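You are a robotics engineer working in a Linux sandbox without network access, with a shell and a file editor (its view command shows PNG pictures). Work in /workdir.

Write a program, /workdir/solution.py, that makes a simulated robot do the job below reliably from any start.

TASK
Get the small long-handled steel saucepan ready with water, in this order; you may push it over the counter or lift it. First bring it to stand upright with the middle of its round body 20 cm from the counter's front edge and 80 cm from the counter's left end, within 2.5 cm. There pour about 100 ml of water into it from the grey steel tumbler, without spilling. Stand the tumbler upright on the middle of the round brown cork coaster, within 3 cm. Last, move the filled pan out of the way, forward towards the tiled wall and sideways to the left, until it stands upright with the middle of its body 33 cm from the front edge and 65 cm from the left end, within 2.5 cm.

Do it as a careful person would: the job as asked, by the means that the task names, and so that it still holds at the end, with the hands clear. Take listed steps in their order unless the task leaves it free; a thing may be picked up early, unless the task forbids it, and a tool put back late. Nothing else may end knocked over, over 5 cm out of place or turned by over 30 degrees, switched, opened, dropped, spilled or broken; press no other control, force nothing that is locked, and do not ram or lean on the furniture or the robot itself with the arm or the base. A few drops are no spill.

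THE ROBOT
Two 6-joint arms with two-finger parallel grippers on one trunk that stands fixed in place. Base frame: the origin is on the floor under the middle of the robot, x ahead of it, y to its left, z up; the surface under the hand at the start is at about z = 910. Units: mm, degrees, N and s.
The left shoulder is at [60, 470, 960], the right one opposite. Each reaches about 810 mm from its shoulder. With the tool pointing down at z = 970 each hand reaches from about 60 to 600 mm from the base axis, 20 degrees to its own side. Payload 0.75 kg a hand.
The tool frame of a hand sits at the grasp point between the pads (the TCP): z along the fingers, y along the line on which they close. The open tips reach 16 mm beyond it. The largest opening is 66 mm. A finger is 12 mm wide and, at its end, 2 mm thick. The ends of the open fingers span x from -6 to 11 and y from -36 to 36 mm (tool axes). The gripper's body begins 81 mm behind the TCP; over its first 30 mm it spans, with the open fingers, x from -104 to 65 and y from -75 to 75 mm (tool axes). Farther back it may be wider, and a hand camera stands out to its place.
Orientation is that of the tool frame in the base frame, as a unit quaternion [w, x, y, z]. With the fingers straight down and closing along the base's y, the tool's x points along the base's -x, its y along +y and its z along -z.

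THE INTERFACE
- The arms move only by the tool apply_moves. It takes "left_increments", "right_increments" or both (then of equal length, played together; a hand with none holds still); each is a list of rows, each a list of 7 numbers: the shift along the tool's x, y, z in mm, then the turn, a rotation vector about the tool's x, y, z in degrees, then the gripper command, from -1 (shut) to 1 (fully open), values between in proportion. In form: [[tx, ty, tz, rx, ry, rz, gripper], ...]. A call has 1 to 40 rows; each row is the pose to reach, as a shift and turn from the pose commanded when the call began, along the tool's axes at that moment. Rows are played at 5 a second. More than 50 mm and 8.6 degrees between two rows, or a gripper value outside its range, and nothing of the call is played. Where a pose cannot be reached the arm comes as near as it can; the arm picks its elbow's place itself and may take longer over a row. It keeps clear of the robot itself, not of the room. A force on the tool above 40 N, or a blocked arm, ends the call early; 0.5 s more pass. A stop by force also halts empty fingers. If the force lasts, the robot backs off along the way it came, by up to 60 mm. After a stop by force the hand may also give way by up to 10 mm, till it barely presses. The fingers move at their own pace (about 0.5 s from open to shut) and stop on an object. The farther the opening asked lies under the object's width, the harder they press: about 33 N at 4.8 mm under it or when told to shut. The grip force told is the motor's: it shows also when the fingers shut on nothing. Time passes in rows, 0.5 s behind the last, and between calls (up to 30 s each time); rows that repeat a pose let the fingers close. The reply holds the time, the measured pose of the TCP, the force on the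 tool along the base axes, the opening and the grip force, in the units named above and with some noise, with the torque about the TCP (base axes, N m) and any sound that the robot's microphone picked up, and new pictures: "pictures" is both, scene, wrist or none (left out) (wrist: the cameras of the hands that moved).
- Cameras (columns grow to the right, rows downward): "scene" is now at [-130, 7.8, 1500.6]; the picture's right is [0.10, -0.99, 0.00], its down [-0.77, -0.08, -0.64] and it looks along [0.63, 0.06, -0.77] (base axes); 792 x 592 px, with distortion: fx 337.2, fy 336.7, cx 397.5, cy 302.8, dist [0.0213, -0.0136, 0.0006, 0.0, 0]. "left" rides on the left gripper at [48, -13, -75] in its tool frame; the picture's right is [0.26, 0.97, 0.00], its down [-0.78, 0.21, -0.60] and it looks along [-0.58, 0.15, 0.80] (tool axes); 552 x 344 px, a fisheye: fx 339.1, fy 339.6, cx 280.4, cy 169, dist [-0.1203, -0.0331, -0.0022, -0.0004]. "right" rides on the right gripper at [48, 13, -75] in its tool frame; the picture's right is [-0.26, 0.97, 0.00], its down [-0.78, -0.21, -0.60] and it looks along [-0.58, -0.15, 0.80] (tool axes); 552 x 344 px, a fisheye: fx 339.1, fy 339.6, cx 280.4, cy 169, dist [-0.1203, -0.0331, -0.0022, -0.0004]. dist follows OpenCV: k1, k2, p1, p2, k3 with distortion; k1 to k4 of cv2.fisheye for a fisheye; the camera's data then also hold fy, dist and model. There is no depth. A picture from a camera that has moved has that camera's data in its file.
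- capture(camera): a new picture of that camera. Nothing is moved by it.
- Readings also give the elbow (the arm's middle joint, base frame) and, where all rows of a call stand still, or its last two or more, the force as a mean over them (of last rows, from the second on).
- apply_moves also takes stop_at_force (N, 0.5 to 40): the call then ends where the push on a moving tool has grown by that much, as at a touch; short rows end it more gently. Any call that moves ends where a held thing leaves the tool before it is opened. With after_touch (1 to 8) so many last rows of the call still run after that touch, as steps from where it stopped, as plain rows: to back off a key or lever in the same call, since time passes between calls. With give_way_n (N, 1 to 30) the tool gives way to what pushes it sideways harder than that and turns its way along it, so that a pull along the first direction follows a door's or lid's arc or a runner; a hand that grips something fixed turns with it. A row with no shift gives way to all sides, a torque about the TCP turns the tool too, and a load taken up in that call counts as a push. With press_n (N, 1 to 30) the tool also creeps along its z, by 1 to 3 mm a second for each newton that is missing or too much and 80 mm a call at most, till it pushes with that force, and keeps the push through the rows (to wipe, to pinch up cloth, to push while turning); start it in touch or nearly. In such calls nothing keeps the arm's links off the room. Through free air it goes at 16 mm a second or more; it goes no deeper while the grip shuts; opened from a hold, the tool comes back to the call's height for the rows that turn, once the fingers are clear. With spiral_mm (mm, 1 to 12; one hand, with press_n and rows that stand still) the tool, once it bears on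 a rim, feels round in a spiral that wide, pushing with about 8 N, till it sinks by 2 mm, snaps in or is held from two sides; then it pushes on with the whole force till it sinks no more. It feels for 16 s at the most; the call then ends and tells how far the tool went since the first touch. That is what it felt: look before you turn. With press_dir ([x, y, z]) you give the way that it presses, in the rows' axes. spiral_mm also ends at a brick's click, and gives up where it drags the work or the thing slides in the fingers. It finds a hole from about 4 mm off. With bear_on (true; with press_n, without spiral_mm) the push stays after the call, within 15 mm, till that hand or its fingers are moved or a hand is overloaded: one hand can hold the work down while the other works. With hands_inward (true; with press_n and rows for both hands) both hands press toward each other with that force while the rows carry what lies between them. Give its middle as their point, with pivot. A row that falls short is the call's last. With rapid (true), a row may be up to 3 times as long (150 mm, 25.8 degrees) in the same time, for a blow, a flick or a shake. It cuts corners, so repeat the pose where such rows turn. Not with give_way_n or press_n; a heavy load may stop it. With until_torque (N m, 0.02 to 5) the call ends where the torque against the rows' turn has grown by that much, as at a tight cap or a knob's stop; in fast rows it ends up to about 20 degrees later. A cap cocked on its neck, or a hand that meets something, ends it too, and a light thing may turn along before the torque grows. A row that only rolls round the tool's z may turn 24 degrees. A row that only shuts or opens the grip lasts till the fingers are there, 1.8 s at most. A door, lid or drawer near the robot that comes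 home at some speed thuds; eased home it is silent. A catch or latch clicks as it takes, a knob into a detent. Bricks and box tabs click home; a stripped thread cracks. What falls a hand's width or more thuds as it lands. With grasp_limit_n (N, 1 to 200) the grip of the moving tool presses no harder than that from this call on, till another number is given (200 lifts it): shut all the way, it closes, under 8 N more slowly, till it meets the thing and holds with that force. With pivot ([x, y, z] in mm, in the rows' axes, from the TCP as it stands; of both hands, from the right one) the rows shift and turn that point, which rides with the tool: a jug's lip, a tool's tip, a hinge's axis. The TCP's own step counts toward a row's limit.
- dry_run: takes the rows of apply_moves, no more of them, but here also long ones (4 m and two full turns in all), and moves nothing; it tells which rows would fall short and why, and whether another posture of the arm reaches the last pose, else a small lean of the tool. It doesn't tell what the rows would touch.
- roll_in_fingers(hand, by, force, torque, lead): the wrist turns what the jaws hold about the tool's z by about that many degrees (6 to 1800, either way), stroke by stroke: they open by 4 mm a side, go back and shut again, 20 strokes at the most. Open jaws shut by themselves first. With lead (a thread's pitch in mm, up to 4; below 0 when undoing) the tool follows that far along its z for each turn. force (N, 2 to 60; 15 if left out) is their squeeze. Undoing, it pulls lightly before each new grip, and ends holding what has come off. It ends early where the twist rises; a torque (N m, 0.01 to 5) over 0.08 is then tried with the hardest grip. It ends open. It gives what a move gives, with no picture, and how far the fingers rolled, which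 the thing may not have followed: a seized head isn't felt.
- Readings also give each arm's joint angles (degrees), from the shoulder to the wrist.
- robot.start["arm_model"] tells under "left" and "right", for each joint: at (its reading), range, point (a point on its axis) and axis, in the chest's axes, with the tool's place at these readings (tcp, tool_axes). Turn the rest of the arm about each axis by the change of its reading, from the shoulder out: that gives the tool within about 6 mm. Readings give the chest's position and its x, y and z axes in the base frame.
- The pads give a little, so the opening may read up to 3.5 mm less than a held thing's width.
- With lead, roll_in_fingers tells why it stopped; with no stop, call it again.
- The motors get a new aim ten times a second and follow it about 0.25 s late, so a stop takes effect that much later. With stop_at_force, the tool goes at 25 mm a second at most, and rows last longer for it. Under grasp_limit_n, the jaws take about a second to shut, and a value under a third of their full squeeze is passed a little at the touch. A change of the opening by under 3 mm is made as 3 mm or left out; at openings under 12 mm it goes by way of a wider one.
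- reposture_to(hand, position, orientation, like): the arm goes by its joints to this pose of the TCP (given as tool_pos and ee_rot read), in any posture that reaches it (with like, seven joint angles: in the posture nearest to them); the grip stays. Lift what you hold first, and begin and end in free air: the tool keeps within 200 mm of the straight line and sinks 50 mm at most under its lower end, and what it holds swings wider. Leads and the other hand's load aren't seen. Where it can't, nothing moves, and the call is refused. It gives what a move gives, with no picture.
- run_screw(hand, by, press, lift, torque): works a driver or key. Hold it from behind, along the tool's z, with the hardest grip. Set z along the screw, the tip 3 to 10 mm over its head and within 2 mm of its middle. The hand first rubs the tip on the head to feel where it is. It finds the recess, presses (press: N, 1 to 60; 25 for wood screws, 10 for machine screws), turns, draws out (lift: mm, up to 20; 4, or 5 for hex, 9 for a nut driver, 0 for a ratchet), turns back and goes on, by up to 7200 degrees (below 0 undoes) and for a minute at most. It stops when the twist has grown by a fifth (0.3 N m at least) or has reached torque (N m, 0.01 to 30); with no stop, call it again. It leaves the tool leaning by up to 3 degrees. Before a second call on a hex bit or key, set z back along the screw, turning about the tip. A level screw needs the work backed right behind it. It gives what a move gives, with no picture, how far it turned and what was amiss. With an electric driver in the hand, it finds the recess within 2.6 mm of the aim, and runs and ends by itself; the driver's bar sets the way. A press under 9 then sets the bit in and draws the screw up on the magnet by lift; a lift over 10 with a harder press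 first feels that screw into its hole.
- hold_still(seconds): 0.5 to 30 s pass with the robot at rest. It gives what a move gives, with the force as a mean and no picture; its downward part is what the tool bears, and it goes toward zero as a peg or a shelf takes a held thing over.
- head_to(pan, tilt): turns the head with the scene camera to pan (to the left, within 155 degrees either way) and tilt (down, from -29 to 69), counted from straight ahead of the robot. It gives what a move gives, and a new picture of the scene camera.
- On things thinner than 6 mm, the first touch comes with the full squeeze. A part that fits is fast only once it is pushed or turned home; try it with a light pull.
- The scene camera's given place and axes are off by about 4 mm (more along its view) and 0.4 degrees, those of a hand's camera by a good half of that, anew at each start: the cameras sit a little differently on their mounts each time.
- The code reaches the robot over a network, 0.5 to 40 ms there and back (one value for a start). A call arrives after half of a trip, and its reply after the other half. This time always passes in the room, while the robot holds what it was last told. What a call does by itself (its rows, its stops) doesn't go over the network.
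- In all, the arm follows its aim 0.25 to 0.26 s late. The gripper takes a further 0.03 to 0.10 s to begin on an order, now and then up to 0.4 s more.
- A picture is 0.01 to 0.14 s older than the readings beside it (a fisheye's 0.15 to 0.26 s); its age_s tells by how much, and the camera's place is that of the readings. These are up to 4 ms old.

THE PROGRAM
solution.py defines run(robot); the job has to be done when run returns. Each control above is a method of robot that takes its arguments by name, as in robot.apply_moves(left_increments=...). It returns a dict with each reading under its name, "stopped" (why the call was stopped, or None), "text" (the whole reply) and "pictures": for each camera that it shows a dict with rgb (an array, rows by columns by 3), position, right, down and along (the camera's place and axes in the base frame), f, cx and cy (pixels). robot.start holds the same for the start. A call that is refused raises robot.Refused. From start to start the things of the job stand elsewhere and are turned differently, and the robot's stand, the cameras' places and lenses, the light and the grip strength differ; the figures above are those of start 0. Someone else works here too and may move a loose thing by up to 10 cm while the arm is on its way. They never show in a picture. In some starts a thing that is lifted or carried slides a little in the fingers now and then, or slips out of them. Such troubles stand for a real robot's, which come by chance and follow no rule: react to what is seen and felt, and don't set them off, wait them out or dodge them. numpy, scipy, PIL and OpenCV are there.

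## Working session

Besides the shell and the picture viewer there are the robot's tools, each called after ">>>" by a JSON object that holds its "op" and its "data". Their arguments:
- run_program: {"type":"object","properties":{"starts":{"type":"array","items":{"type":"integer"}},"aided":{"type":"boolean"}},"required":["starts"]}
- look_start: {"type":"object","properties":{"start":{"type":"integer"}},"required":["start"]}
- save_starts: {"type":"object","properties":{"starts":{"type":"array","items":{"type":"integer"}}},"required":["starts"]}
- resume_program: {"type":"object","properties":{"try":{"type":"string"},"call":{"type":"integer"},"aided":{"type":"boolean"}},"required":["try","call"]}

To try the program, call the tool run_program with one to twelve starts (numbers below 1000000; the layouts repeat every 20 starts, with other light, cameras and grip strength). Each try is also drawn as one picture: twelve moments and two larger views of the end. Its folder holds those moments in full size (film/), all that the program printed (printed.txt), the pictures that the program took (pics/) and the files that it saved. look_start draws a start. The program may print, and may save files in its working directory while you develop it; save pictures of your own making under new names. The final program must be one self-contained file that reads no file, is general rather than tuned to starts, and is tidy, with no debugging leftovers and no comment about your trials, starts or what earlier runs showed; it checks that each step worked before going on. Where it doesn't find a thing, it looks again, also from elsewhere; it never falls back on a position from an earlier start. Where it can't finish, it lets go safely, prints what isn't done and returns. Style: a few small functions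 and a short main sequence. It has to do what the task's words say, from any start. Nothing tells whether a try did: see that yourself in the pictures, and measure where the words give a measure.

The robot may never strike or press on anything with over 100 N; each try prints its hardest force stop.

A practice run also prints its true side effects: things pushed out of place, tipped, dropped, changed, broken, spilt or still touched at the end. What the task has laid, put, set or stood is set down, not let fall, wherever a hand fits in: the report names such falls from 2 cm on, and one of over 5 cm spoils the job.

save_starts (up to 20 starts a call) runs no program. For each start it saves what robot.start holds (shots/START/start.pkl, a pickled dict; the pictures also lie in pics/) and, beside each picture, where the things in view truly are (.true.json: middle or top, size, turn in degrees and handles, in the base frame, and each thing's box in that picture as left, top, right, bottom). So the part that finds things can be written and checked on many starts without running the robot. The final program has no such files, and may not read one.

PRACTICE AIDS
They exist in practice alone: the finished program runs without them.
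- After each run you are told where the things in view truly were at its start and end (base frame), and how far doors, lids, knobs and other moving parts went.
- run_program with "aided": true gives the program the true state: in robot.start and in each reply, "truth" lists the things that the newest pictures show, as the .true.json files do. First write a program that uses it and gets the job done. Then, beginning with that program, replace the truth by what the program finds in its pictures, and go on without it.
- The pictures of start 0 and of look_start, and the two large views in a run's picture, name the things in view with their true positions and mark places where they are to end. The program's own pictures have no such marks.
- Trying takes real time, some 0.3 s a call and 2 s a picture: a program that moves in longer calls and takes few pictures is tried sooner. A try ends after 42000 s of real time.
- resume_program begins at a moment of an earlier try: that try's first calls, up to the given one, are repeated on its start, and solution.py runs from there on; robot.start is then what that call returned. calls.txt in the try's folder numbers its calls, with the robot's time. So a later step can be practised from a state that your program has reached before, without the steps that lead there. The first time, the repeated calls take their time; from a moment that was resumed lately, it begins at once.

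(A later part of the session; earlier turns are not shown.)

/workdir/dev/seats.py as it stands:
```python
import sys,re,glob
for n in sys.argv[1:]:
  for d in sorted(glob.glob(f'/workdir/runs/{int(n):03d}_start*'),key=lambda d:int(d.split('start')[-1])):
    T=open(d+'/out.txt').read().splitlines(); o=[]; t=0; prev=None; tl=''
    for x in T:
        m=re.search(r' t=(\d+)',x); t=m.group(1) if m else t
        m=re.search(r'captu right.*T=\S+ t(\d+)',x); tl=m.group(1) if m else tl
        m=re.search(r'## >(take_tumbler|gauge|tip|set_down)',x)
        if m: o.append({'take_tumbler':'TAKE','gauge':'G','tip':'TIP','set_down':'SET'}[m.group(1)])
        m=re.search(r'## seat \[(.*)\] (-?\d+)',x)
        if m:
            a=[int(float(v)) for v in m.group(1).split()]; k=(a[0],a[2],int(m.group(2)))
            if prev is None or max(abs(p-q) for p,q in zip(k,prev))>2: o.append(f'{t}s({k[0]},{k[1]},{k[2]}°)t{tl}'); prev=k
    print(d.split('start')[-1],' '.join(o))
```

>>> {"op": "run_program", "data": {"starts": [147,200,201,202,204,205,207,208,211,213,217,218], "aided": true}}

```text
start 147: the program ran to its end; ended at 390 s after 208 calls; force stops 0; side effects: none; picture: runs/019_start147/film.png
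truly, at the start (base frame, mm): milk pan middle [432.0, 365.0, 959.0], turned 90.0 degrees; granite counter top [670.0, 0.0, 910.0], turned -90.0 degrees; steel tumbler middle [505.0, -160.0, 957.0], turned 30.0 degrees; coaster middle [634.0, -130.0, 913.0], turned -167.0 degrees
truly, at the end (base frame, mm): milk pan middle [543.0, 322.0, 959.0], turned 159.0 degrees; granite counter top [670.0, 0.0, 910.0], turned -90.0 degrees; steel tumbler middle [646.0, -130.0, 963.0], turned 13.0 degrees; coaster middle [634.0, -130.0, 913.0], turned -167.0 degrees; kitchen scale tare button middle [578.0, 459.0, 929.0], slid to -0.0 (shut 0.0, open 2.0)
truly, parts that move: kitchen scale tare button slides from 0 (shut) to 2 (open) mm: -0 at the start, -0 to -0 on the way, -0 at the end; kettle switch turns from 0 (shut) to 14 (open) degrees: 0 at the start, 0 to 0 on the way, 0 at the end; induction plate heat dial turns from 210 (shut) to 0 (open) degrees: 210 at the start, 210 to 210 on the way, 210 at the end; narrow unit drawer slides from 0 (shut) to 475 (open) mm: 0 at the start, 0 to 0 on the way, 0 at the end; top drawer slides from 0 (shut) to 475 (open) mm: 0 at the start, 0 to 0 on the way, 0 at the end; grinder dial turns from 0 (shut) to 144 (open) degrees: 0 at the start, 0 to 0 on the way, 0 at the end; second drawer slides from 0 (shut) to 475 (open) mm: 0 at the start, 0 to 0 on the way, 0 at the end; kettle lid turns from 0 (shut) to 82 (open) degrees: -0 at the start, -0 to -0 on the way, -0 at the end
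Trouble: the tumbler has slid in the fingers
Trouble: the tumbler has slid in the fingers
Done, with 104 ml in the pan.

start 200: the program ran to its end; ended at 488 s after 261 calls; force stops 0; side effects: none; picture: runs/019_start200/film.png
truly, at the start (base frame, mm): milk pan middle [444.0, 203.0, 959.0], turned 90.0 degrees; granite counter top [670.0, -100.0, 910.0], turned -90.0 degrees; steel tumbler middle [436.0, -160.0, 957.0], turned -61.0 degrees; coaster middle [595.0, -35.0, 913.0], turned -2.0 degrees
truly, at the end (base frame, mm): milk pan middle [541.0, 240.0, 959.0], turned 152.0 degrees; granite counter top [670.0, -100.0, 910.0], turned -90.0 degrees; steel tumbler middle [606.0, -33.0, 963.0], turned -81.0 degrees; coaster middle [595.0, -35.0, 913.0], turned -2.0 degrees; kitchen scale tare button middle [578.0, 359.0, 929.0], slid to -0.0 (shut 0.0, open 2.0)
truly, parts that move: kitchen scale tare button slides from 0 (shut) to 2 (open) mm: -0 at the start, -0 to -0 on the way, -0 at the end; kettle switch turns from 0 (shut) to 14 (open) degrees: 0 at the start, 0 to 0 on the way, 0 at the end; grinder dial turns from 0 (shut) to 144 (open) degrees: 0 at the start, 0 to 0 on the way, 0 at the end; narrow unit drawer slides from 0 (shut) to 475 (open) mm: 0 at the start, 0 to 0 on the way, 0 at the end; top drawer slides from 0 (shut) to 475 (open) mm: 0 at the start, 0 to 0 on the way, 0 at the end; kettle lid turns from 0 (shut) to 82 (open) degrees: -0 at the start, -0 to -0 on the way, -0 at the end; induction plate heat dial turns from 210 (shut) to 0 (open) degrees: 210 at the start, 210 to 210 on the way, 210 at the end; second drawer slides from 0 (shut) to 475 (open) mm: 0 at the start, 0 to 0 on the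 way, 0 at the end
Trouble: the tumbler has slid in the fingers
Trouble: the left hand can't get to [ 560.  275. 1085.]
Trouble: the tumbler has slid in the fingers
Trouble: the tumbler has slid in the fingers
Done, with 105 ml in the pan.

start 201: the program ran to its end; ended at 541 s after 289 calls; force stops 0; side effects: none; picture: runs/019_start201/film.png
truly, at the start (base frame, mm): milk pan middle [371.0, 202.0, 959.0], turned 90.0 degrees; granite counter top [620.0, -50.0, 910.0], turned -90.0 degrees; steel tumbler middle [393.0, -10.0, 957.0], turned 166.0 degrees; coaster middle [579.0, -166.0, 913.0], turned -28.0 degrees; kitchen scale tare button middle [528.0, 409.0, 929.0], slid to -0.0 (shut 0.0, open 2.0); teaspoon middle [605.0, -355.0, 918.0], turned 6.0 degrees; tea strainer middle [635.0, -520.0, 934.0], turned -2.0 degrees
truly, at the end (base frame, mm): milk pan middle [494.0, 281.0, 959.0], turned 155.0 degrees; granite counter top [620.0, -50.0, 910.0], turned -90.0 degrees; steel tumbler middle [579.0, -167.0, 963.0], turned 149.0 degrees; coaster middle [579.0, -166.0, 913.0], turned -28.0 degrees; kitchen scale tare button middle [528.0, 409.0, 929.0], slid to -0.0 (shut 0.0, open 2.0); kitchen scale middle [610.0, 470.0, 919.0], turned -86.0 degrees
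truly, parts that move: kitchen scale tare button slides from 0 (shut) to 2 (open) mm: -0 at the start, -0 to -0 on the way, -0 at the end; kettle switch turns from 0 (shut) to 14 (open) degrees: 0 at the start, 0 to 0 on the way, 0 at the end; grinder dial turns from 0 (shut) to 144 (open) degrees: 0 at the start, 0 to 0 on the way, 0 at the end; narrow unit drawer slides from 0 (shut) to 475 (open) mm: 0 at the start, 0 to 0 on the way, 0 at the end; induction plate heat dial turns from 210 (shut) to 0 (open) degrees: 210 at the start, 210 to 210 on the way, 210 at the end; top drawer slides from 0 (shut) to 475 (open) mm: 0 at the start, 0 to 0 on the way, 0 at the end; kettle lid turns from 0 (shut) to 82 (open) degrees: -0 at the start, -0 to -0 on the way, -0 at the end; second drawer slides from 0 (shut) to 475 (open) mm: 0 at the start, 0 to 0 on the way, 0 at the end
Trouble: the tumbler has slid in the fingers
Trouble: the tumbler has slid in the fingers
Trouble: the tumbler has slid in the fingers
Done, with 108 ml in the pan.

start 202: the program ran to its end; ended at 254 s after 141 calls; force stops 0; side effects: none; picture: runs/019_start202/film.png
truly, at the start (base frame, mm): milk pan middle [372.0, 292.0, 959.0], turned 90.0 degrees; granite counter top [620.0, -150.0, 910.0], turned -90.0 degrees; steel tumbler middle [358.0, -249.0, 957.0], turned 127.0 degrees; coaster middle [640.0, -165.0, 913.0], turned 99.0 degrees; teaspoon middle [605.0, -455.0, 918.0], turned 6.0 degrees; kitchen scale tare button middle [528.0, 309.0, 929.0], slid to -0.0 (shut 0.0, open 2.0)
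truly, at the end (base frame, mm): milk pan middle [499.0, 193.0, 959.0], turned 146.0 degrees; granite counter top [620.0, -150.0, 910.0], turned -90.0 degrees; steel tumbler middle [645.0, -164.0, 963.0], turned 121.0 degrees; coaster middle [640.0, -165.0, 913.0], turned 99.0 degrees; kitchen scale tare button middle [528.0, 309.0, 929.0], slid to -0.0 (shut 0.0, open 2.0); mortar middle [590.0, 610.0, 955.0], turned -90.0 degrees; kitchen scale middle [610.0, 370.0, 919.0], turned -86.0 degrees; top drawer middle [472.0, 490.0, 779.0], slid to 0.0 (shut 0.0, open 475.0)
truly, parts that move: kitchen scale tare button slides from 0 (shut) to 2 (open) mm: -0 at the start, -0 to -0 on the way, -0 at the end; top drawer slides from 0 (shut) to 475 (open) mm: 0 at the start, 0 to 0 on the way, 0 at the end; kettle switch turns from 0 (shut) to 14 (open) degrees: 0 at the start, 0 to 0 on the way, 0 at the end; second drawer slides from 0 (shut) to 475 (open) mm: 0 at the start, 0 to 0 on the way, 0 at the end; grinder dial turns from 0 (shut) to 144 (open) degrees: 0 at the start, 0 to 0 on the way, 0 at the end; kettle lid turns from 0 (shut) to 82 (open) degrees: -0 at the start, -0 to -0 on the way, -0 at the end
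Done, with 99 ml in the pan.

start 204: the program ran to its end; ended at 244 s after 135 calls; force stops 0; side effects: none; picture: runs/019_start204/film.png
truly, at the start (base frame, mm): milk pan middle [331.0, 230.0, 959.0], turned 90.0 degrees; granite counter top [620.0, -50.0, 910.0], turned -90.0 degrees; steel tumbler middle [409.0, -177.0, 957.0], turned 141.0 degrees; coaster middle [664.0, -121.0, 913.0], turned 99.0 degrees; kitchen scale tare button middle [528.0, 409.0, 929.0], slid to -0.0 (shut 0.0, open 2.0); teaspoon middle [605.0, -355.0, 918.0], turned 6.0 degrees; tea strainer middle [635.0, -520.0, 934.0], turned -2.0 degrees
truly, at the end (base frame, mm): milk pan middle [497.0, 279.0, 959.0], turned 158.0 degrees; granite counter top [620.0, -50.0, 910.0], turned -90.0 degrees; steel tumbler middle [667.0, -122.0, 963.0], turned 117.0 degrees; coaster middle [664.0, -121.0, 913.0], turned 99.0 degrees; kitchen scale tare button middle [528.0, 409.0, 929.0], slid to -0.0 (shut 0.0, open 2.0); kitchen scale middle [610.0, 470.0, 919.0], turned -86.0 degrees
truly, parts that move: kitchen scale tare button slides from 0 (shut) to 2 (open) mm: -0 at the start, -0 to -0 on the way, -0 at the end; kettle switch turns from 0 (shut) to 14 (open) degrees: 0 at the start, 0 to 0 on the way, 0 at the end; narrow unit drawer slides from 0 (shut) to 475 (open) mm: 0 at the start, 0 to 0 on the way, 0 at the end; induction plate heat dial turns from 210 (shut) to 0 (open) degrees: 210 at the start, 210 to 210 on the way, 210 at the end; grinder dial turns from 0 (shut) to 144 (open) degrees: 0 at the start, 0 to 0 on the way, 0 at the end; top drawer slides from 0 (shut) to 475 (open) mm: 0 at the start, 0 to 0 on the way, 0 at the end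; kettle lid turns from 0 (shut) to 82 (open) degrees: -0 at the start, -0 to -0 on the way, -0 at the end
Done, with 98 ml in the pan.

start 205: the program ran to its end; ended at 228 s after 125 calls; force stops 0; side effects: none; picture: runs/019_start205/film.png
truly, at the start (base frame, mm): milk pan middle [550.0, 170.0, 959.0], turned 90.0 degrees; granite counter top [670.0, -100.0, 910.0], turned -90.0 degrees; steel tumbler middle [486.0, -269.0, 957.0], turned -37.0 degrees; coaster middle [716.0, -111.0, 913.0], turned 75.0 degrees; kitchen scale tare button middle [578.0, 359.0, 929.0], slid to -0.0 (shut 0.0, open 2.0); kitchen scale middle [660.0, 420.0, 919.0], turned -86.0 degrees; mortar middle [640.0, 660.0, 955.0], turned -90.0 degrees; top drawer middle [522.0, 540.0, 779.0], slid to 0.0 (shut 0.0, open 475.0)
truly, at the end (base frame, mm): milk pan middle [550.0, 235.0, 959.0], turned 152.0 degrees; granite counter top [670.0, -100.0, 910.0], turned -90.0 degrees; steel tumbler middle [718.0, -116.0, 963.0], turned -44.0 degrees; coaster middle [716.0, -111.0, 913.0], turned 75.0 degrees; kitchen scale tare button middle [578.0, 359.0, 929.0], slid to -0.0 (shut 0.0, open 2.0)
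truly, parts that move: kitchen scale tare button slides from 0 (shut) to 2 (open) mm: -0 at the start, -0 to -0 on the way, -0 at the end; top drawer slides from 0 (shut) to 475 (open) mm: 0 at the start, 0 to 0 on the way, 0 at the end; kettle switch turns from 0 (shut) to 14 (open) degrees: 0 at the start, 0 to 0 on the way, 0 at the end; narrow unit drawer slides from 0 (shut) to 475 (open) mm: 0 at the start, 0 to 0 on the way, 0 at the end; grinder dial turns from 0 (shut) to 144 (open) degrees: 0 at the start, 0 to 0 on the way, 0 at the end; kettle lid turns from 0 (shut) to 82 (open) degrees: -0 at the start, -0 to -0 on the way, -0 at the end; induction plate heat dial turns from 210 (shut) to 0 (open) degrees: 210 at the start, 210 to 210 on the way, 210 at the end; second drawer slides from 0 (shut) to 475 (open) mm: 0 at the start, 0 to 0 on the way, 0 at the end
Trouble: the pan has moved
Done, with 96 ml in the pan.

start 207: the program ran to its end; ended at 265 s after 142 calls; force stops 0; side effects: none; picture: runs/019_start207/film.png
truly, at the start (base frame, mm): milk pan middle [432.0, 365.0, 959.0], turned 90.0 degrees; granite counter top [670.0, 0.0, 910.0], turned -90.0 degrees; steel tumbler middle [505.0, -160.0, 957.0], turned 30.0 degrees; coaster middle [634.0, -130.0, 913.0], turned -167.0 degrees
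truly, at the end (base frame, mm): milk pan middle [538.0, 319.0, 959.0], turned 160.0 degrees; granite counter top [670.0, 0.0, 910.0], turned -90.0 degrees; steel tumbler middle [645.0, -136.0, 963.0], turned 15.0 degrees; coaster middle [634.0, -130.0, 913.0], turned -167.0 degrees; kitchen scale tare button middle [578.0, 459.0, 929.0], slid to -0.0 (shut 0.0, open 2.0)
truly, parts that move: kitchen scale tare button slides from 0 (shut) to 2 (open) mm: -0 at the start, -0 to -0 on the way, -0 at the end; kettle switch turns from 0 (shut) to 14 (open) degrees: 0 at the start, 0 to 0 on the way, 0 at the end; narrow unit drawer slides from 0 (shut) to 475 (open) mm: 0 at the start, 0 to 0 on the way, 0 at the end; induction plate heat dial turns from 210 (shut) to 0 (open) degrees: 210 at the start, 210 to 210 on the way, 210 at the end; top drawer slides from 0 (shut) to 475 (open) mm: 0 at the start, 0 to 0 on the way, 0 at the end; grinder dial turns from 0 (shut) to 144 (open) degrees: 0 at the start, 0 to 0 on the way, 0 at the end; second drawer slides from 0 (shut) to 475 (open) mm: 0 at the start, 0 to 0 on the way, 0 at the end; kettle lid turns from 0 (shut) to 82 (open) degrees: -0 at the start, -0 to -0 on the way, -0 at the end
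Trouble: the pan has moved
Done, with 102 ml in the pan.

start 208: the program ran to its end; ended at 311 s after 153 calls; force stops 0; side effects: none; picture: runs/019_start208/film.png
truly, at the start (base frame, mm): milk pan middle [389.0, 220.0, 959.0], turned 90.0 degrees; granite counter top [620.0, -150.0, 910.0], turned -90.0 degrees; steel tumbler middle [458.0, -72.0, 957.0], turned -48.0 degrees; coaster middle [565.0, -240.0, 913.0], turned -146.0 degrees; kitchen scale tare button middle [528.0, 309.0, 929.0], slid to -0.0 (shut 0.0, open 2.0)
truly, at the end (base frame, mm): milk pan middle [389.0, 220.0, 959.0], turned 90.0 degrees; granite counter top [620.0, -150.0, 910.0], turned -90.0 degrees; steel tumbler middle [341.0, -175.0, 957.0], turned -37.0 degrees; coaster middle [565.0, -240.0, 913.0], turned -146.0 degrees; kitchen scale tare button middle [528.0, 309.0, 929.0], slid to -0.0 (shut 0.0, open 2.0); mortar middle [590.0, 610.0, 955.0], turned -90.0 degrees; kitchen scale middle [610.0, 370.0, 919.0], turned -86.0 degrees; top drawer middle [472.0, 490.0, 779.0], slid to 0.0 (shut 0.0, open 475.0)
truly, parts that move: kitchen scale tare button slides from 0 (shut) to 2 (open) mm: -0 at the start, -0 to -0 on the way, -0 at the end; top drawer slides from 0 (shut) to 475 (open) mm: 0 at the start, 0 to 0 on the way, 0 at the end; kettle switch turns from 0 (shut) to 14 (open) degrees: 0 at the start, 0 to 0 on the way, 0 at the end; grinder dial turns from 0 (shut) to 144 (open) degrees: 0 at the start, 0 to 0 on the way, 0 at the end; kettle lid turns from 0 (shut) to 82 (open) degrees: -0 at the start, -0 to -0 on the way, -0 at the end
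Trouble: the left hand can't get to [ 572.  153. 1085.]
Trouble: the left hand can't get to [ 572.  153. 1085.]
Trouble: the left hand can't get to [ 572.  153. 1085.]
Trouble: the left hand can't get to [ 572.  153. 1085.]
Trouble: the left hand can't get to [ 572.  153. 1085.]
Trouble: the left hand can't get to [ 572.  153. 1085.]
Trouble: the left hand can't get to [ 572.  153. 1085.]
Trouble: the left hand can't get to [ 572.  153. 1085.]
Trouble: the left hand can't get to [ 572.  153. 1085.]
Trouble: the left hand can't get to [ 572.  153. 1085.]
Trouble: the left hand can't get to [ 572.  153. 1085.]
Trouble: the left hand can't get to [ 572.  153. 1085.]
Trouble: the left hand can't get to [ 572.  153. 1085.]
Not done: bring pan, pour, stand tumbler, move pan aside

start 211: the program ran to its end; ended at 275 s after 152 calls; force stops 0; side effects: none; picture: runs/019_start211/film.png
truly, at the start (base frame, mm): milk pan middle [308.0, 189.0, 959.0], turned 90.0 degrees; granite counter top [620.0, -250.0, 910.0], turned -90.0 degrees; steel tumbler middle [404.0, -365.0, 957.0], turned 105.0 degrees; coaster middle [639.0, -232.0, 913.0], turned -100.0 degrees; mortar middle [590.0, 510.0, 955.0], turned -90.0 degrees; kitchen scale tare button middle [528.0, 209.0, 929.0], slid to -0.0 (shut 0.0, open 2.0); pestle middle [610.0, 625.0, 929.0], turned -2.0 degrees; top drawer middle [472.0, 390.0, 779.0], slid to 0.0 (shut 0.0, open 475.0)
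truly, at the end (base frame, mm): milk pan middle [507.0, 102.0, 959.0], turned 140.0 degrees; granite counter top [620.0, -250.0, 910.0], turned -90.0 degrees; steel tumbler middle [649.0, -228.0, 963.0], turned 105.0 degrees; coaster middle [632.0, -231.0, 913.0], turned -106.0 degrees; mortar middle [590.0, 510.0, 955.0], turned -90.0 degrees
truly, parts that move: kitchen scale tare button slides from 0 (shut) to 2 (open) mm: -0 at the start, -0 to -0 on the way, -0 at the end; top drawer slides from 0 (shut) to 475 (open) mm: 0 at the start, 0 to 0 on the way, 0 at the end; kettle switch turns from 0 (shut) to 14 (open) degrees: 0 at the start, 0 to 0 on the way, 0 at the end; right counter cupboard door turns from 0 (shut) to 108 (open) degrees: 0 at the start, 0 to 0 on the way, 0 at the end; second drawer slides from 0 (shut) to 475 (open) mm: 0 at the start, 0 to 0 on the way, 0 at the end; grinder dial turns from 0 (shut) to 144 (open) degrees: 0 at the start, 0 to 0 on the way, 0 at the end; kettle lid turns from 0 (shut) to 82 (open) degrees: -0 at the start, -0 to -0 on the way, -0 at the end
Done, with 101 ml in the pan.

start 213: the program ran to its end; ended at 256 s after 135 calls; force stops 0; side effects: none; picture: runs/019_start213/film.png
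truly, at the start (base frame, mm): milk pan middle [440.0, 95.0, 959.0], turned 90.0 degrees; granite counter top [720.0, -250.0, 910.0], turned -90.0 degrees; steel tumbler middle [426.0, -209.0, 957.0], turned -157.0 degrees; coaster middle [760.0, -234.0, 913.0], turned -36.0 degrees
truly, at the end (base frame, mm): milk pan middle [594.0, 96.0, 959.0], turned 148.0 degrees; granite counter top [720.0, -250.0, 910.0], turned -90.0 degrees; steel tumbler middle [780.0, -227.0, 963.0], turned 179.0 degrees; coaster middle [759.0, -234.0, 913.0], turned -36.0 degrees
truly, parts that move: kettle switch turns from 0 (shut) to 14 (open) degrees: 0 at the start, 0 to 0 on the way, 0 at the end; grinder dial turns from 0 (shut) to 144 (open) degrees: 0 at the start, 0 to 0 on the way, 0 at the end; kitchen scale tare button slides from 0 (shut) to 2 (open) mm: -0 at the start, -0 to -0 on the way, -0 at the end; top drawer slides from 0 (shut) to 475 (open) mm: 0 at the start, 0 to 0 on the way, 0 at the end; second drawer slides from 0 (shut) to 475 (open) mm: 0 at the start, 0 to 0 on the way, 0 at the end; kettle lid turns from 0 (shut) to 82 (open) degrees: -0 at the start, -0 to -0 on the way, -0 at the end
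Done, with 96 ml in the pan.

start 217: the program ran to its end; ended at 247 s after 138 calls; force stops 0; side effects: none; picture: runs/019_start217/film.png
truly, at the start (base frame, mm): milk pan middle [358.0, 253.0, 959.0], turned 90.0 degrees; granite counter top [620.0, 0.0, 910.0], turned -90.0 degrees; steel tumbler middle [352.0, 8.0, 957.0], turned -176.0 degrees; coaster middle [652.0, -100.0, 913.0], turned -8.0 degrees; tea strainer middle [635.0, -470.0, 934.0], turned -2.0 degrees; teaspoon middle [605.0, -305.0, 918.0], turned 6.0 degrees; kitchen scale tare button middle [528.0, 459.0, 929.0], slid to -0.0 (shut 0.0, open 2.0); induction plate heat dial middle [569.0, -760.0, 947.0], turned to 210.0 degrees (shut 210.0, open 0.0)
truly, at the end (base frame, mm): milk pan middle [491.0, 329.0, 959.0], turned 161.0 degrees; granite counter top [620.0, 0.0, 910.0], turned -90.0 degrees; steel tumbler middle [652.0, -94.0, 963.0], turned 145.0 degrees; coaster middle [652.0, -100.0, 913.0], turned -8.0 degrees; kitchen scale tare button middle [528.0, 459.0, 929.0], slid to -0.0 (shut 0.0, open 2.0); kitchen scale middle [610.0, 520.0, 919.0], turned -86.0 degrees
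truly, parts that move: kitchen scale tare button slides from 0 (shut) to 2 (open) mm: -0 at the start, -0 to -0 on the way, -0 at the end; induction plate heat dial turns from 210 (shut) to 0 (open) degrees: 210 at the start, 210 to 210 on the way, 210 at the end; kettle switch turns from 0 (shut) to 14 (open) degrees: 0 at the start, 0 to 0 on the way, 0 at the end; grinder dial turns from 0 (shut) to 144 (open) degrees: 0 at the start, 0 to 0 on the way, 0 at the end; narrow unit drawer slides from 0 (shut) to 475 (open) mm: 0 at the start, 0 to 0 on the way, 0 at the end; top drawer slides from 0 (shut) to 475 (open) mm: 0 at the start, 0 to 0 on the way, 0 at the end; kettle lid turns from 0 (shut) to 82 (open) degrees: -0 at the start, -0 to -0 on the way, -0 at the end
Done, with 105 ml in the pan.

start 218: the program ran to its end; ended at 402 s after 215 calls; force stops 4, the hardest at 50 N; side effects: none; picture: runs/019_start218/film.png
truly, at the start (base frame, mm): milk pan middle [424.0, 447.0, 959.0], turned 90.0 degrees; granite counter top [670.0, 0.0, 910.0], turned -90.0 degrees; steel tumbler middle [567.0, -136.0, 957.0], turned 135.0 degrees; coaster middle [555.0, 6.0, 913.0], turned -88.0 degrees; kitchen scale tare button middle [578.0, 459.0, 929.0], slid to -0.0 (shut 0.0, open 2.0)
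truly, at the end (base frame, mm): milk pan middle [530.0, 335.0, 959.0], turned 163.0 degrees; granite counter top [670.0, 0.0, 910.0], turned -90.0 degrees; steel tumbler middle [556.0, 7.0, 963.0], turned 132.0 degrees; coaster middle [555.0, 6.0, 913.0], turned -88.0 degrees; kitchen scale tare button middle [578.0, 459.0, 929.0], slid to -0.0 (shut 0.0, open 2.0)
truly, parts that move: kitchen scale tare button slides from 0 (shut) to 2 (open) mm: -0 at the start, -0 to -0 on the way, -0 at the end; kettle switch turns from 0 (shut) to 14 (open) degrees: 0 at the start, 0 to 0 on the way, 0 at the end; grinder dial turns from 0 (shut) to 144 (open) degrees: 0 at the start, 0 to 0 on the way, 0 at the end; kettle lid turns from 0 (shut) to 82 (open) degrees: -0 at the start, -0 to -0 on the way, -0 at the end; induction plate heat dial turns from 210 (shut) to 0 (open) degrees: 210 at the start, 210 to 210 on the way, 210 at the end; narrow unit drawer slides from 0 (shut) to 475 (open) mm: 0 at the start, 0 to 0 on the way, 0 at the end; top drawer slides from 0 (shut) to 475 (open) mm: 0 at the start, 0 to 0 on the way, 0 at the end; second drawer slides from 0 (shut) to 475 (open) mm: 0 at the start, 0 to 0 on the way, 0 at the end
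Trouble: the right hand can't get to [ 541.  123. 1067.]
Trouble: the tumbler has slid in the fingers
Done, with 101 ml in the pan.
```

```bash
cd /workdir/dev; python seats.py 19 | cut -c1-420; python ev.py 19 | cut -c1-200 | grep -v "can't get to \[ 572"
```

```text
147 TAKE 29s(-1,-1,-3°)t1 G 91s(-2,0,-6°)t3 TIP 103s(-2,2,-9°)t25 G 126s(-3,4,-14°)t4 TIP G 162s(-7,11,-21°)t6 SET 167s(-8,13,-33°)t0 172s(-8,13,-24°)t8 TAKE 218s(1,1,-3°)t2 G 235s(1,10,-6°)t4 254s(0,19,-9°)t1 SET 261s(-7,14,-21°)t5 266s(-7,14,-33°)t16 TAKE 312s(3,3,-3°)t2 SET
200 TAKE 29s(-17,-30,12°)t13 34s(-17,-26,12°)t1 SET TAKE 87s(0,0,-1°)t1 92s(1,4,-6°)t5 G TIP 179s(-2,5,-18°)t29 SET 184s(-1,6,-14°)t6 TAKE 234s(0,3,-4°)t4 G TIP 263s(0,5,-7°)t25 G 288s(0,8,-10°)t3 TIP G 322s(-3,12,-17°)t7 SET 329s(-6,14,-25°)t4 TAKE 378s(-3,-2,-2°)t1 384s(-4,3,-2°)t1 G 397s(-12,8,-4°)t2 416s(-12,11,-6°)t2 SET 426s(-16,14,-10°)t4
201 TAKE 31s(-1,-1,0°)t1 38s(-1,1,-3°)t4 G TIP G 128s(0,8,-10°)t7 TIP 138s(-5,4,-15°)t24 G 160s(0,8,-10°)t7 TIP 171s(-3,10,-18°)t27 SET 176s(-1,12,-12°)t7 TAKE 226s(-1,0,0°)t2 233s(-2,5,-5°)t7 G 245s(-1,9,-8°)t1 TIP 257s(-4,9,-18°)t24 SET 262s(-1,15,-13°)t7 TAKE 314s(0,0,1°)t2 G TIP 346s(1,7,-4°)t21 G 370s(-2,19,-14°)t8 SET 376s(-9,14,-26°)t2 381s(-3,18,-14°)t11 TAKE 435s(0,0,0°)t2 G 472s(-1,4,-3°)t4 SET
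202 TAKE 29s(-1,-1,-1°)t1 G TIP G TIP G SET
204 TAKE 28s(0,0,0°)t1 G TIP G TIP 133s(-4,5,-2°)t21 G 157s(-7,9,-5°)t3 SET 188s(-9,13,-8°)t2
205 TAKE 27s(0,0,1°)t2 G 105s(1,3,-3°)t1 TIP 117s(0,7,-6°)t22 G 157s(-2,6,-9°)t2 SET 167s(-2,10,-10°)t8
207 TAKE 29s(0,0,-1°)t2 G TIP 124s(0,0,-6°)t20 G 145s(1,1,-3°)t7 TIP G SET
208 TAKE 33s(2,2,0°)t2 SET
211 TAKE 30s(-1,-1,-2°)t4 35s(-6,5,-5°)t5 G 98s(-9,3,-4°)t3 TIP 111s(-8,4,-9°)t17 G 137s(-8,4,-5°)t3 TIP G 175s(-13,11,-13°)t9 SET 200s(-16,15,-12°)t3
213 TAKE 29s(-2,-1,-3°)t2 G 86s(-2,-1,-8°)t3 TIP G TIP G 162s(-2,3,-10°)t2 SET
217 TAKE 30s(-1,-1,1°)t4 38s(-4,4,5°)t9 G TIP G TIP G SET
218 TAKE 29s(-2,-1,0°)t2 35s(-5,3,0°)t5 G TIP G 132s(-10,12,0°)t3 TIP 169s(-14,15,-6°)t5 SET TAKE 225s(0,0,1°)t2 231s(-2,-2,-2°)t3 G 244s(0,4,-2°)t5 TIP G 278s(1,7,-3°)t5 TIP 288s(0,9,-7°)t21 G SET 342s(-3,7,-13°)t4
147 corner [ 7. -8.] pan1 [  3. -10.] pan2 [ 1. -7.] cup [12.  0.] lean [4, 5, 4] ml [143, 63, 38] = 105 tilt [67, 72] F34 cor2.18 tum1.39 out1.75 pan1.62 han1.86 lev1.12 coa1.91
        Trouble: the tumbler has slid in the fingers
        Trouble: the tumbler has slid in the fingers
200 corner [-3.  3.] pan1 [-4.  4.] pan2 [-5.  2.] cup [11.  2.] lean [6, 2, 2, 2] ml [132, 135, 41, 27] = 105 tilt [70, 72] F29 cor2.24 tum1.58 out1.71 pan1.57 han0.93 lev1.16 coa1.44
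        Trouble: the tumbler has slid in the fingers
         57 !!left hand out of reach, approached as far as the arm can: row 23 (ro
         58 !!left hand out of reach, approached as far as the arm can: row 1 (row
         59 !!left hand out of reach, approached as far as the arm can: row 1 (row
         60 !!left hand out of reach, approached as far as the arm can: row 1 (row
        Trouble: the left hand can't get to [ 560.  275. 1085.]
        Trouble: the tumbler has slid in the fingers
        Trouble: the tumbler has slid in the fingers
201 corner [ 1. -4.] pan1 [ 0. -5.] pan2 [ 0. -3.] cup [ 0. -1.] lean [2, 2, 2, 1, 1, 3] ml [142, 50, 51, 58, 55, 34] = 108 tilt [67, 68, 72] F31 cor2.32 tum1.72 out1.81 pan1.83 han1.88 lev1.12 coa1.7
        Trouble: the tumbler has slid in the fingers
        Trouble: the tumbler has slid in the fingers
        Trouble: the tumbler has slid in the fingers
202 corner [ 5. -2.] pan1 [-5. -2.] pan2 [-1. -1.] cup [5. 1.] lean [3, 3, 1] ml [151, 67, 52] = 99 tilt [64, 69] F30 cor2.31 tum1.83 out2.40 pan1.77 han1.66 lev1.31 coa1.81
204 corner [ 5. -1.] pan1 [3. 0.] pan2 [ 5. -2.] cup [ 3. -1.] lean [2, 1, 1] ml [155, 74, 57] = 98 tilt [63, 68] F25 cor2.11 tum1.62 out1.94 pan1.66 han2.17 lev1.24 coa1.80
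205 corner [1. 2.] pan1 [ 2. -4.] pan2 [ 4. -3.] cup [ 2. -5.] lean [3, 2] ml [143, 46] = 97 tilt [67] F32 cor2.18 tum1.59 out1.32 pan1.83 han1.52 lev1.29 coa1.71
        Trouble: the pan has moved
207 corner [-2. -6.] pan1 [-4. -3.] pan2 [-3. -9.] cup [11. -6.] lean [4, 3, 4] ml [153, 61, 51] = 102 tilt [64, 65] F28 cor2.29 tum1.54 out2.02 pan1.61 han1.80 lev1.18 coa1.84
        Trouble: the pan has moved
208 corner [-1. -3.] pan1 [] pan2 [-174.   -4.] cup [-218.   65.] lean [] ml [] = [] tilt [] F33 cor2.40 tum1.81 out1.69 pan1.89 han1.42
         24 !!left hand out of reach, approached as far as the arm can: row 24 (ro
         25 !!left hand out of reach, approached as far as the arm can: row 2 (row
         26 !!left hand out of reach, approached as far as the arm can: row 2 (row
         27 !!left hand out of reach, approached as far as the arm can: row 2 (row
         33 !!left hand out of reach, approached as far as the arm can: row 24 (ro
         34 !!left hand out of reach, approached as far as the arm can: row 2 (row
         35 !!left hand out of reach, approached as far as the arm can: row 2 (row
211 corner [2. 0.] pan1 [-2.  4.] pan2 [2. 2.] cup [17.  3.] lean [4, 3, 2] ml [136, 64, 35] = 101 tilt [68, 77] F34 cor2.87 tum1.61 out2.23 pan1.79 han2.01 lev1.30 coa1.94
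213 corner [3. 2.] pan1 [2. 2.] pan2 [-4.  4.] cup [21.  7.] lean [1, 0, 1] ml [132, 43, 37] = 95 tilt [69, 72] F39 cor2.69 tum1.12 out1.52 pan1.70 han1.90 lev1.22 coa1.84
217 corner [-4.  5.] pan1 [1. 7.] pan2 [0. 2.] cup [0. 6.] lean [6, 5, 5] ml [158, 100, 53] = 105 tilt [63, 74] F27 cor2.34 tum1.44 out2.31 pan1.58 han1.61 lev1.23 coa1.69
218 corner [ 4. 18.] pan1 [-10.   8.] pan2 [-10.  10.] cup [1. 1.] lean [3, 4, 5, 4, 3] ml [149, 80, 80, 57, 48] = 101 tilt [65, 72, 73] F33 cor2.19 tum1.24 out1.84 pan1.64 han1.83 lev1.33 coa1.79
         81 STOP stopped in row 4 (right hand): the force on the tool passed its l
         82 STOP stopped in row 4 (right hand): the force on the tool passed its l
         83 STOP stopped in row 5 (right hand): the force on the tool passed its l
        Trouble: the right hand can't get to [ 541.  123. 1067.]
         86 !!right hand out of reach, approached as far as the arm can: row 4 (ro
         87 !!right hand out of reach, approached as far as the arm can: row 2 (ro
         88 !!right hand out of reach, approached as far as the arm can: row 2 (ro
         89 !!right hand out of reach, approached as far as the arm can: row 2 (ro
```

```bash
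cd /workdir/dev; grep -v '>' ../runs/019_start208/out.txt | sed -n '28,50p' | sed 's/ T=\S* t[0-9]*//; s/ M=.*//' | cut -c1-260; echo; grep -n -B3 -A3 STOP ../runs/019_start218/out.txt | sed 's/ M=.*//' | cut -c1-170
```

```text
 20 apply t=39 r n=23 p=[438,-471,1098] q=[-11,-27,130,54,26,-59] F=10 op=58.6
 21 captu right P=[386,146,959] y90 t0
   ## sight_outline [ 1.3  2.7 -0.5 -0.6  1.7] 1.9
   ## seat [1. 0. 1.] -1
 22 head_ P=[386,146,959] y90 t0
   ## spot_pan [384.  145.2 910. ] 1.89
 23 head_ P=[386,146,959] y90 t0
   ## spot_handle 2.3 1.56
 24 apply t=48 l n=40 p=[460,267,1116] q=[20,33,32,21,125,-82] F=32 op=66.0 !!left hand out of reach, approached as far as the arm can: row 24 (row 24: joint 5 at its end (1 is at the shoulder); short by 16.0 mm and 6.0 degrees)
 25 apply t=49 l n=15 p=[462,265,1114] q=[20,34,31,21,126,-84] F=16 op=66.0 !!left hand out of reach, approached as far as the arm can: row 2 (row 2: joint 5 at its end (1 is at the shoulder); short by 6.0 mm and 2.0 degrees)
 26 apply t=50 l n=15 p=[463,264,1113] q=[20,34,31,21,126,-85] F=16 op=66.0 !!left hand out of reach, approached as far as the arm can: row 2 (row 2: joint 5 at its end (1 is at the shoulder); short by 6.0 mm and 2.0 degrees)
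 27 apply t=50 l n=15 p=[464,262,1112] q=[20,35,30,21,126,-86] F=31 op=66.0 !!left hand out of reach, approached as far as the arm can: row 2 (row 2: joint 5 at its end (1 is at the shoulder); short by 6.0 mm and 2.0 degrees)
   ## PRINT Trouble: the left hand can't get to [ 572.  153. 1085.]
 28 apply t=56 l n=27 p=[264,471,1169] q=[-1,-25,93,1,112,-2] F=9 op=66.0
 29 apply t=58 r n=4 p=[436,-470,1093] q=[-9,-28,130,47,24,-54] F=10 op=58.5
 30 captu right P=[386,146,959] y90 t0
   ## sight_outline [ 1.3  2.8  0.2 -0.   1.4] 1.86
   ## seat [1. 0. 2.] 0
 31 head_ P=[386,146,959] y90 t0
   ## spot_pan [384.  145.2 910. ] 1.89
 32 head_ P=[386,146,959] y90 t0
   ## spot_handle 2.3 1.6
 33 apply t=66 l n=40 p=[462,268,1116] q=[20,33,32,20,125,-83] F=32 op=66.0 !!left hand out of reach, approached as far as the arm can: row 24 (row 24: joint 5 at its end (1 is at the shoulder); short by 15.0 mm and 6.0 degrees)

130- 80 captu right P=[471,160,959] y144 t0 T=[541,111,1087] t16
131-   ## sight_outline [-11.3  -0.1   9.5   0.6  -0.3] 2.34
132-   ## seat [-11.   0.  11.] 1
133: 81 apply t=147 r n=4 p=[545,127,1013] q=[55,59,28,-37,28,22] F=22 op=55.3 STOP stopped in row 4 (right hand): the force on the tool passed its limit at 40 N (the rea
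134: 82 apply t=148 r n=4 p=[546,126,1007] q=[55,59,29,-38,28,23] F=18 op=55.3 STOP stopped in row 4 (right hand): the force on the tool passed its limit at 40 N (the rea
135: 83 apply t=150 r n=5 p=[544,125,1029] q=[55,57,30,-39,27,23] F=5 op=55.3 STOP stopped in row 5 (right hand): the force on the tool passed its limit at 40 N (the read
136- 84 apply t=151 r n=4 p=[543,126,1027] q=[55,57,29,-37,28,22] F=11 op=55.3
137-   ## PRINT Trouble: the right hand can't get to [ 541.  123. 1067.]
138- 85 apply t=154 l n=15 p=[261,471,1169] q=[-1,-26,94,1,112,-1] F=9 op=65.9
--
143- 90 captu right P=[471,160,959] y144 t0 T=[536,105,1099] t17
144-   ## sight_outline [-12.2  -0.3  11.3  -1.5  -0.6] 2.72
145-   ## seat [-12.   0.  14.] -1
146: 91 apply t=161 r n=31 p=[542,122,1031] q=[55,58,25,-30,33,14] F=29 op=54.2 STOP stopped in row 4 (right hand): the force on the tool passed its limit at 50 N (the re
147- 92 apply t=168 r n=31 p=[453,-468,1069] q=[-8,-22,130,52,22,-59] F=11 op=54.2
148- 93 apply t=169 r n=4 p=[449,-469,1076] q=[-8,-24,130,46,22,-53] F=11 op=54.2
149- 94 captu right P=[470,158,959] y142 t0 T=[444,-470,1094] t5
```

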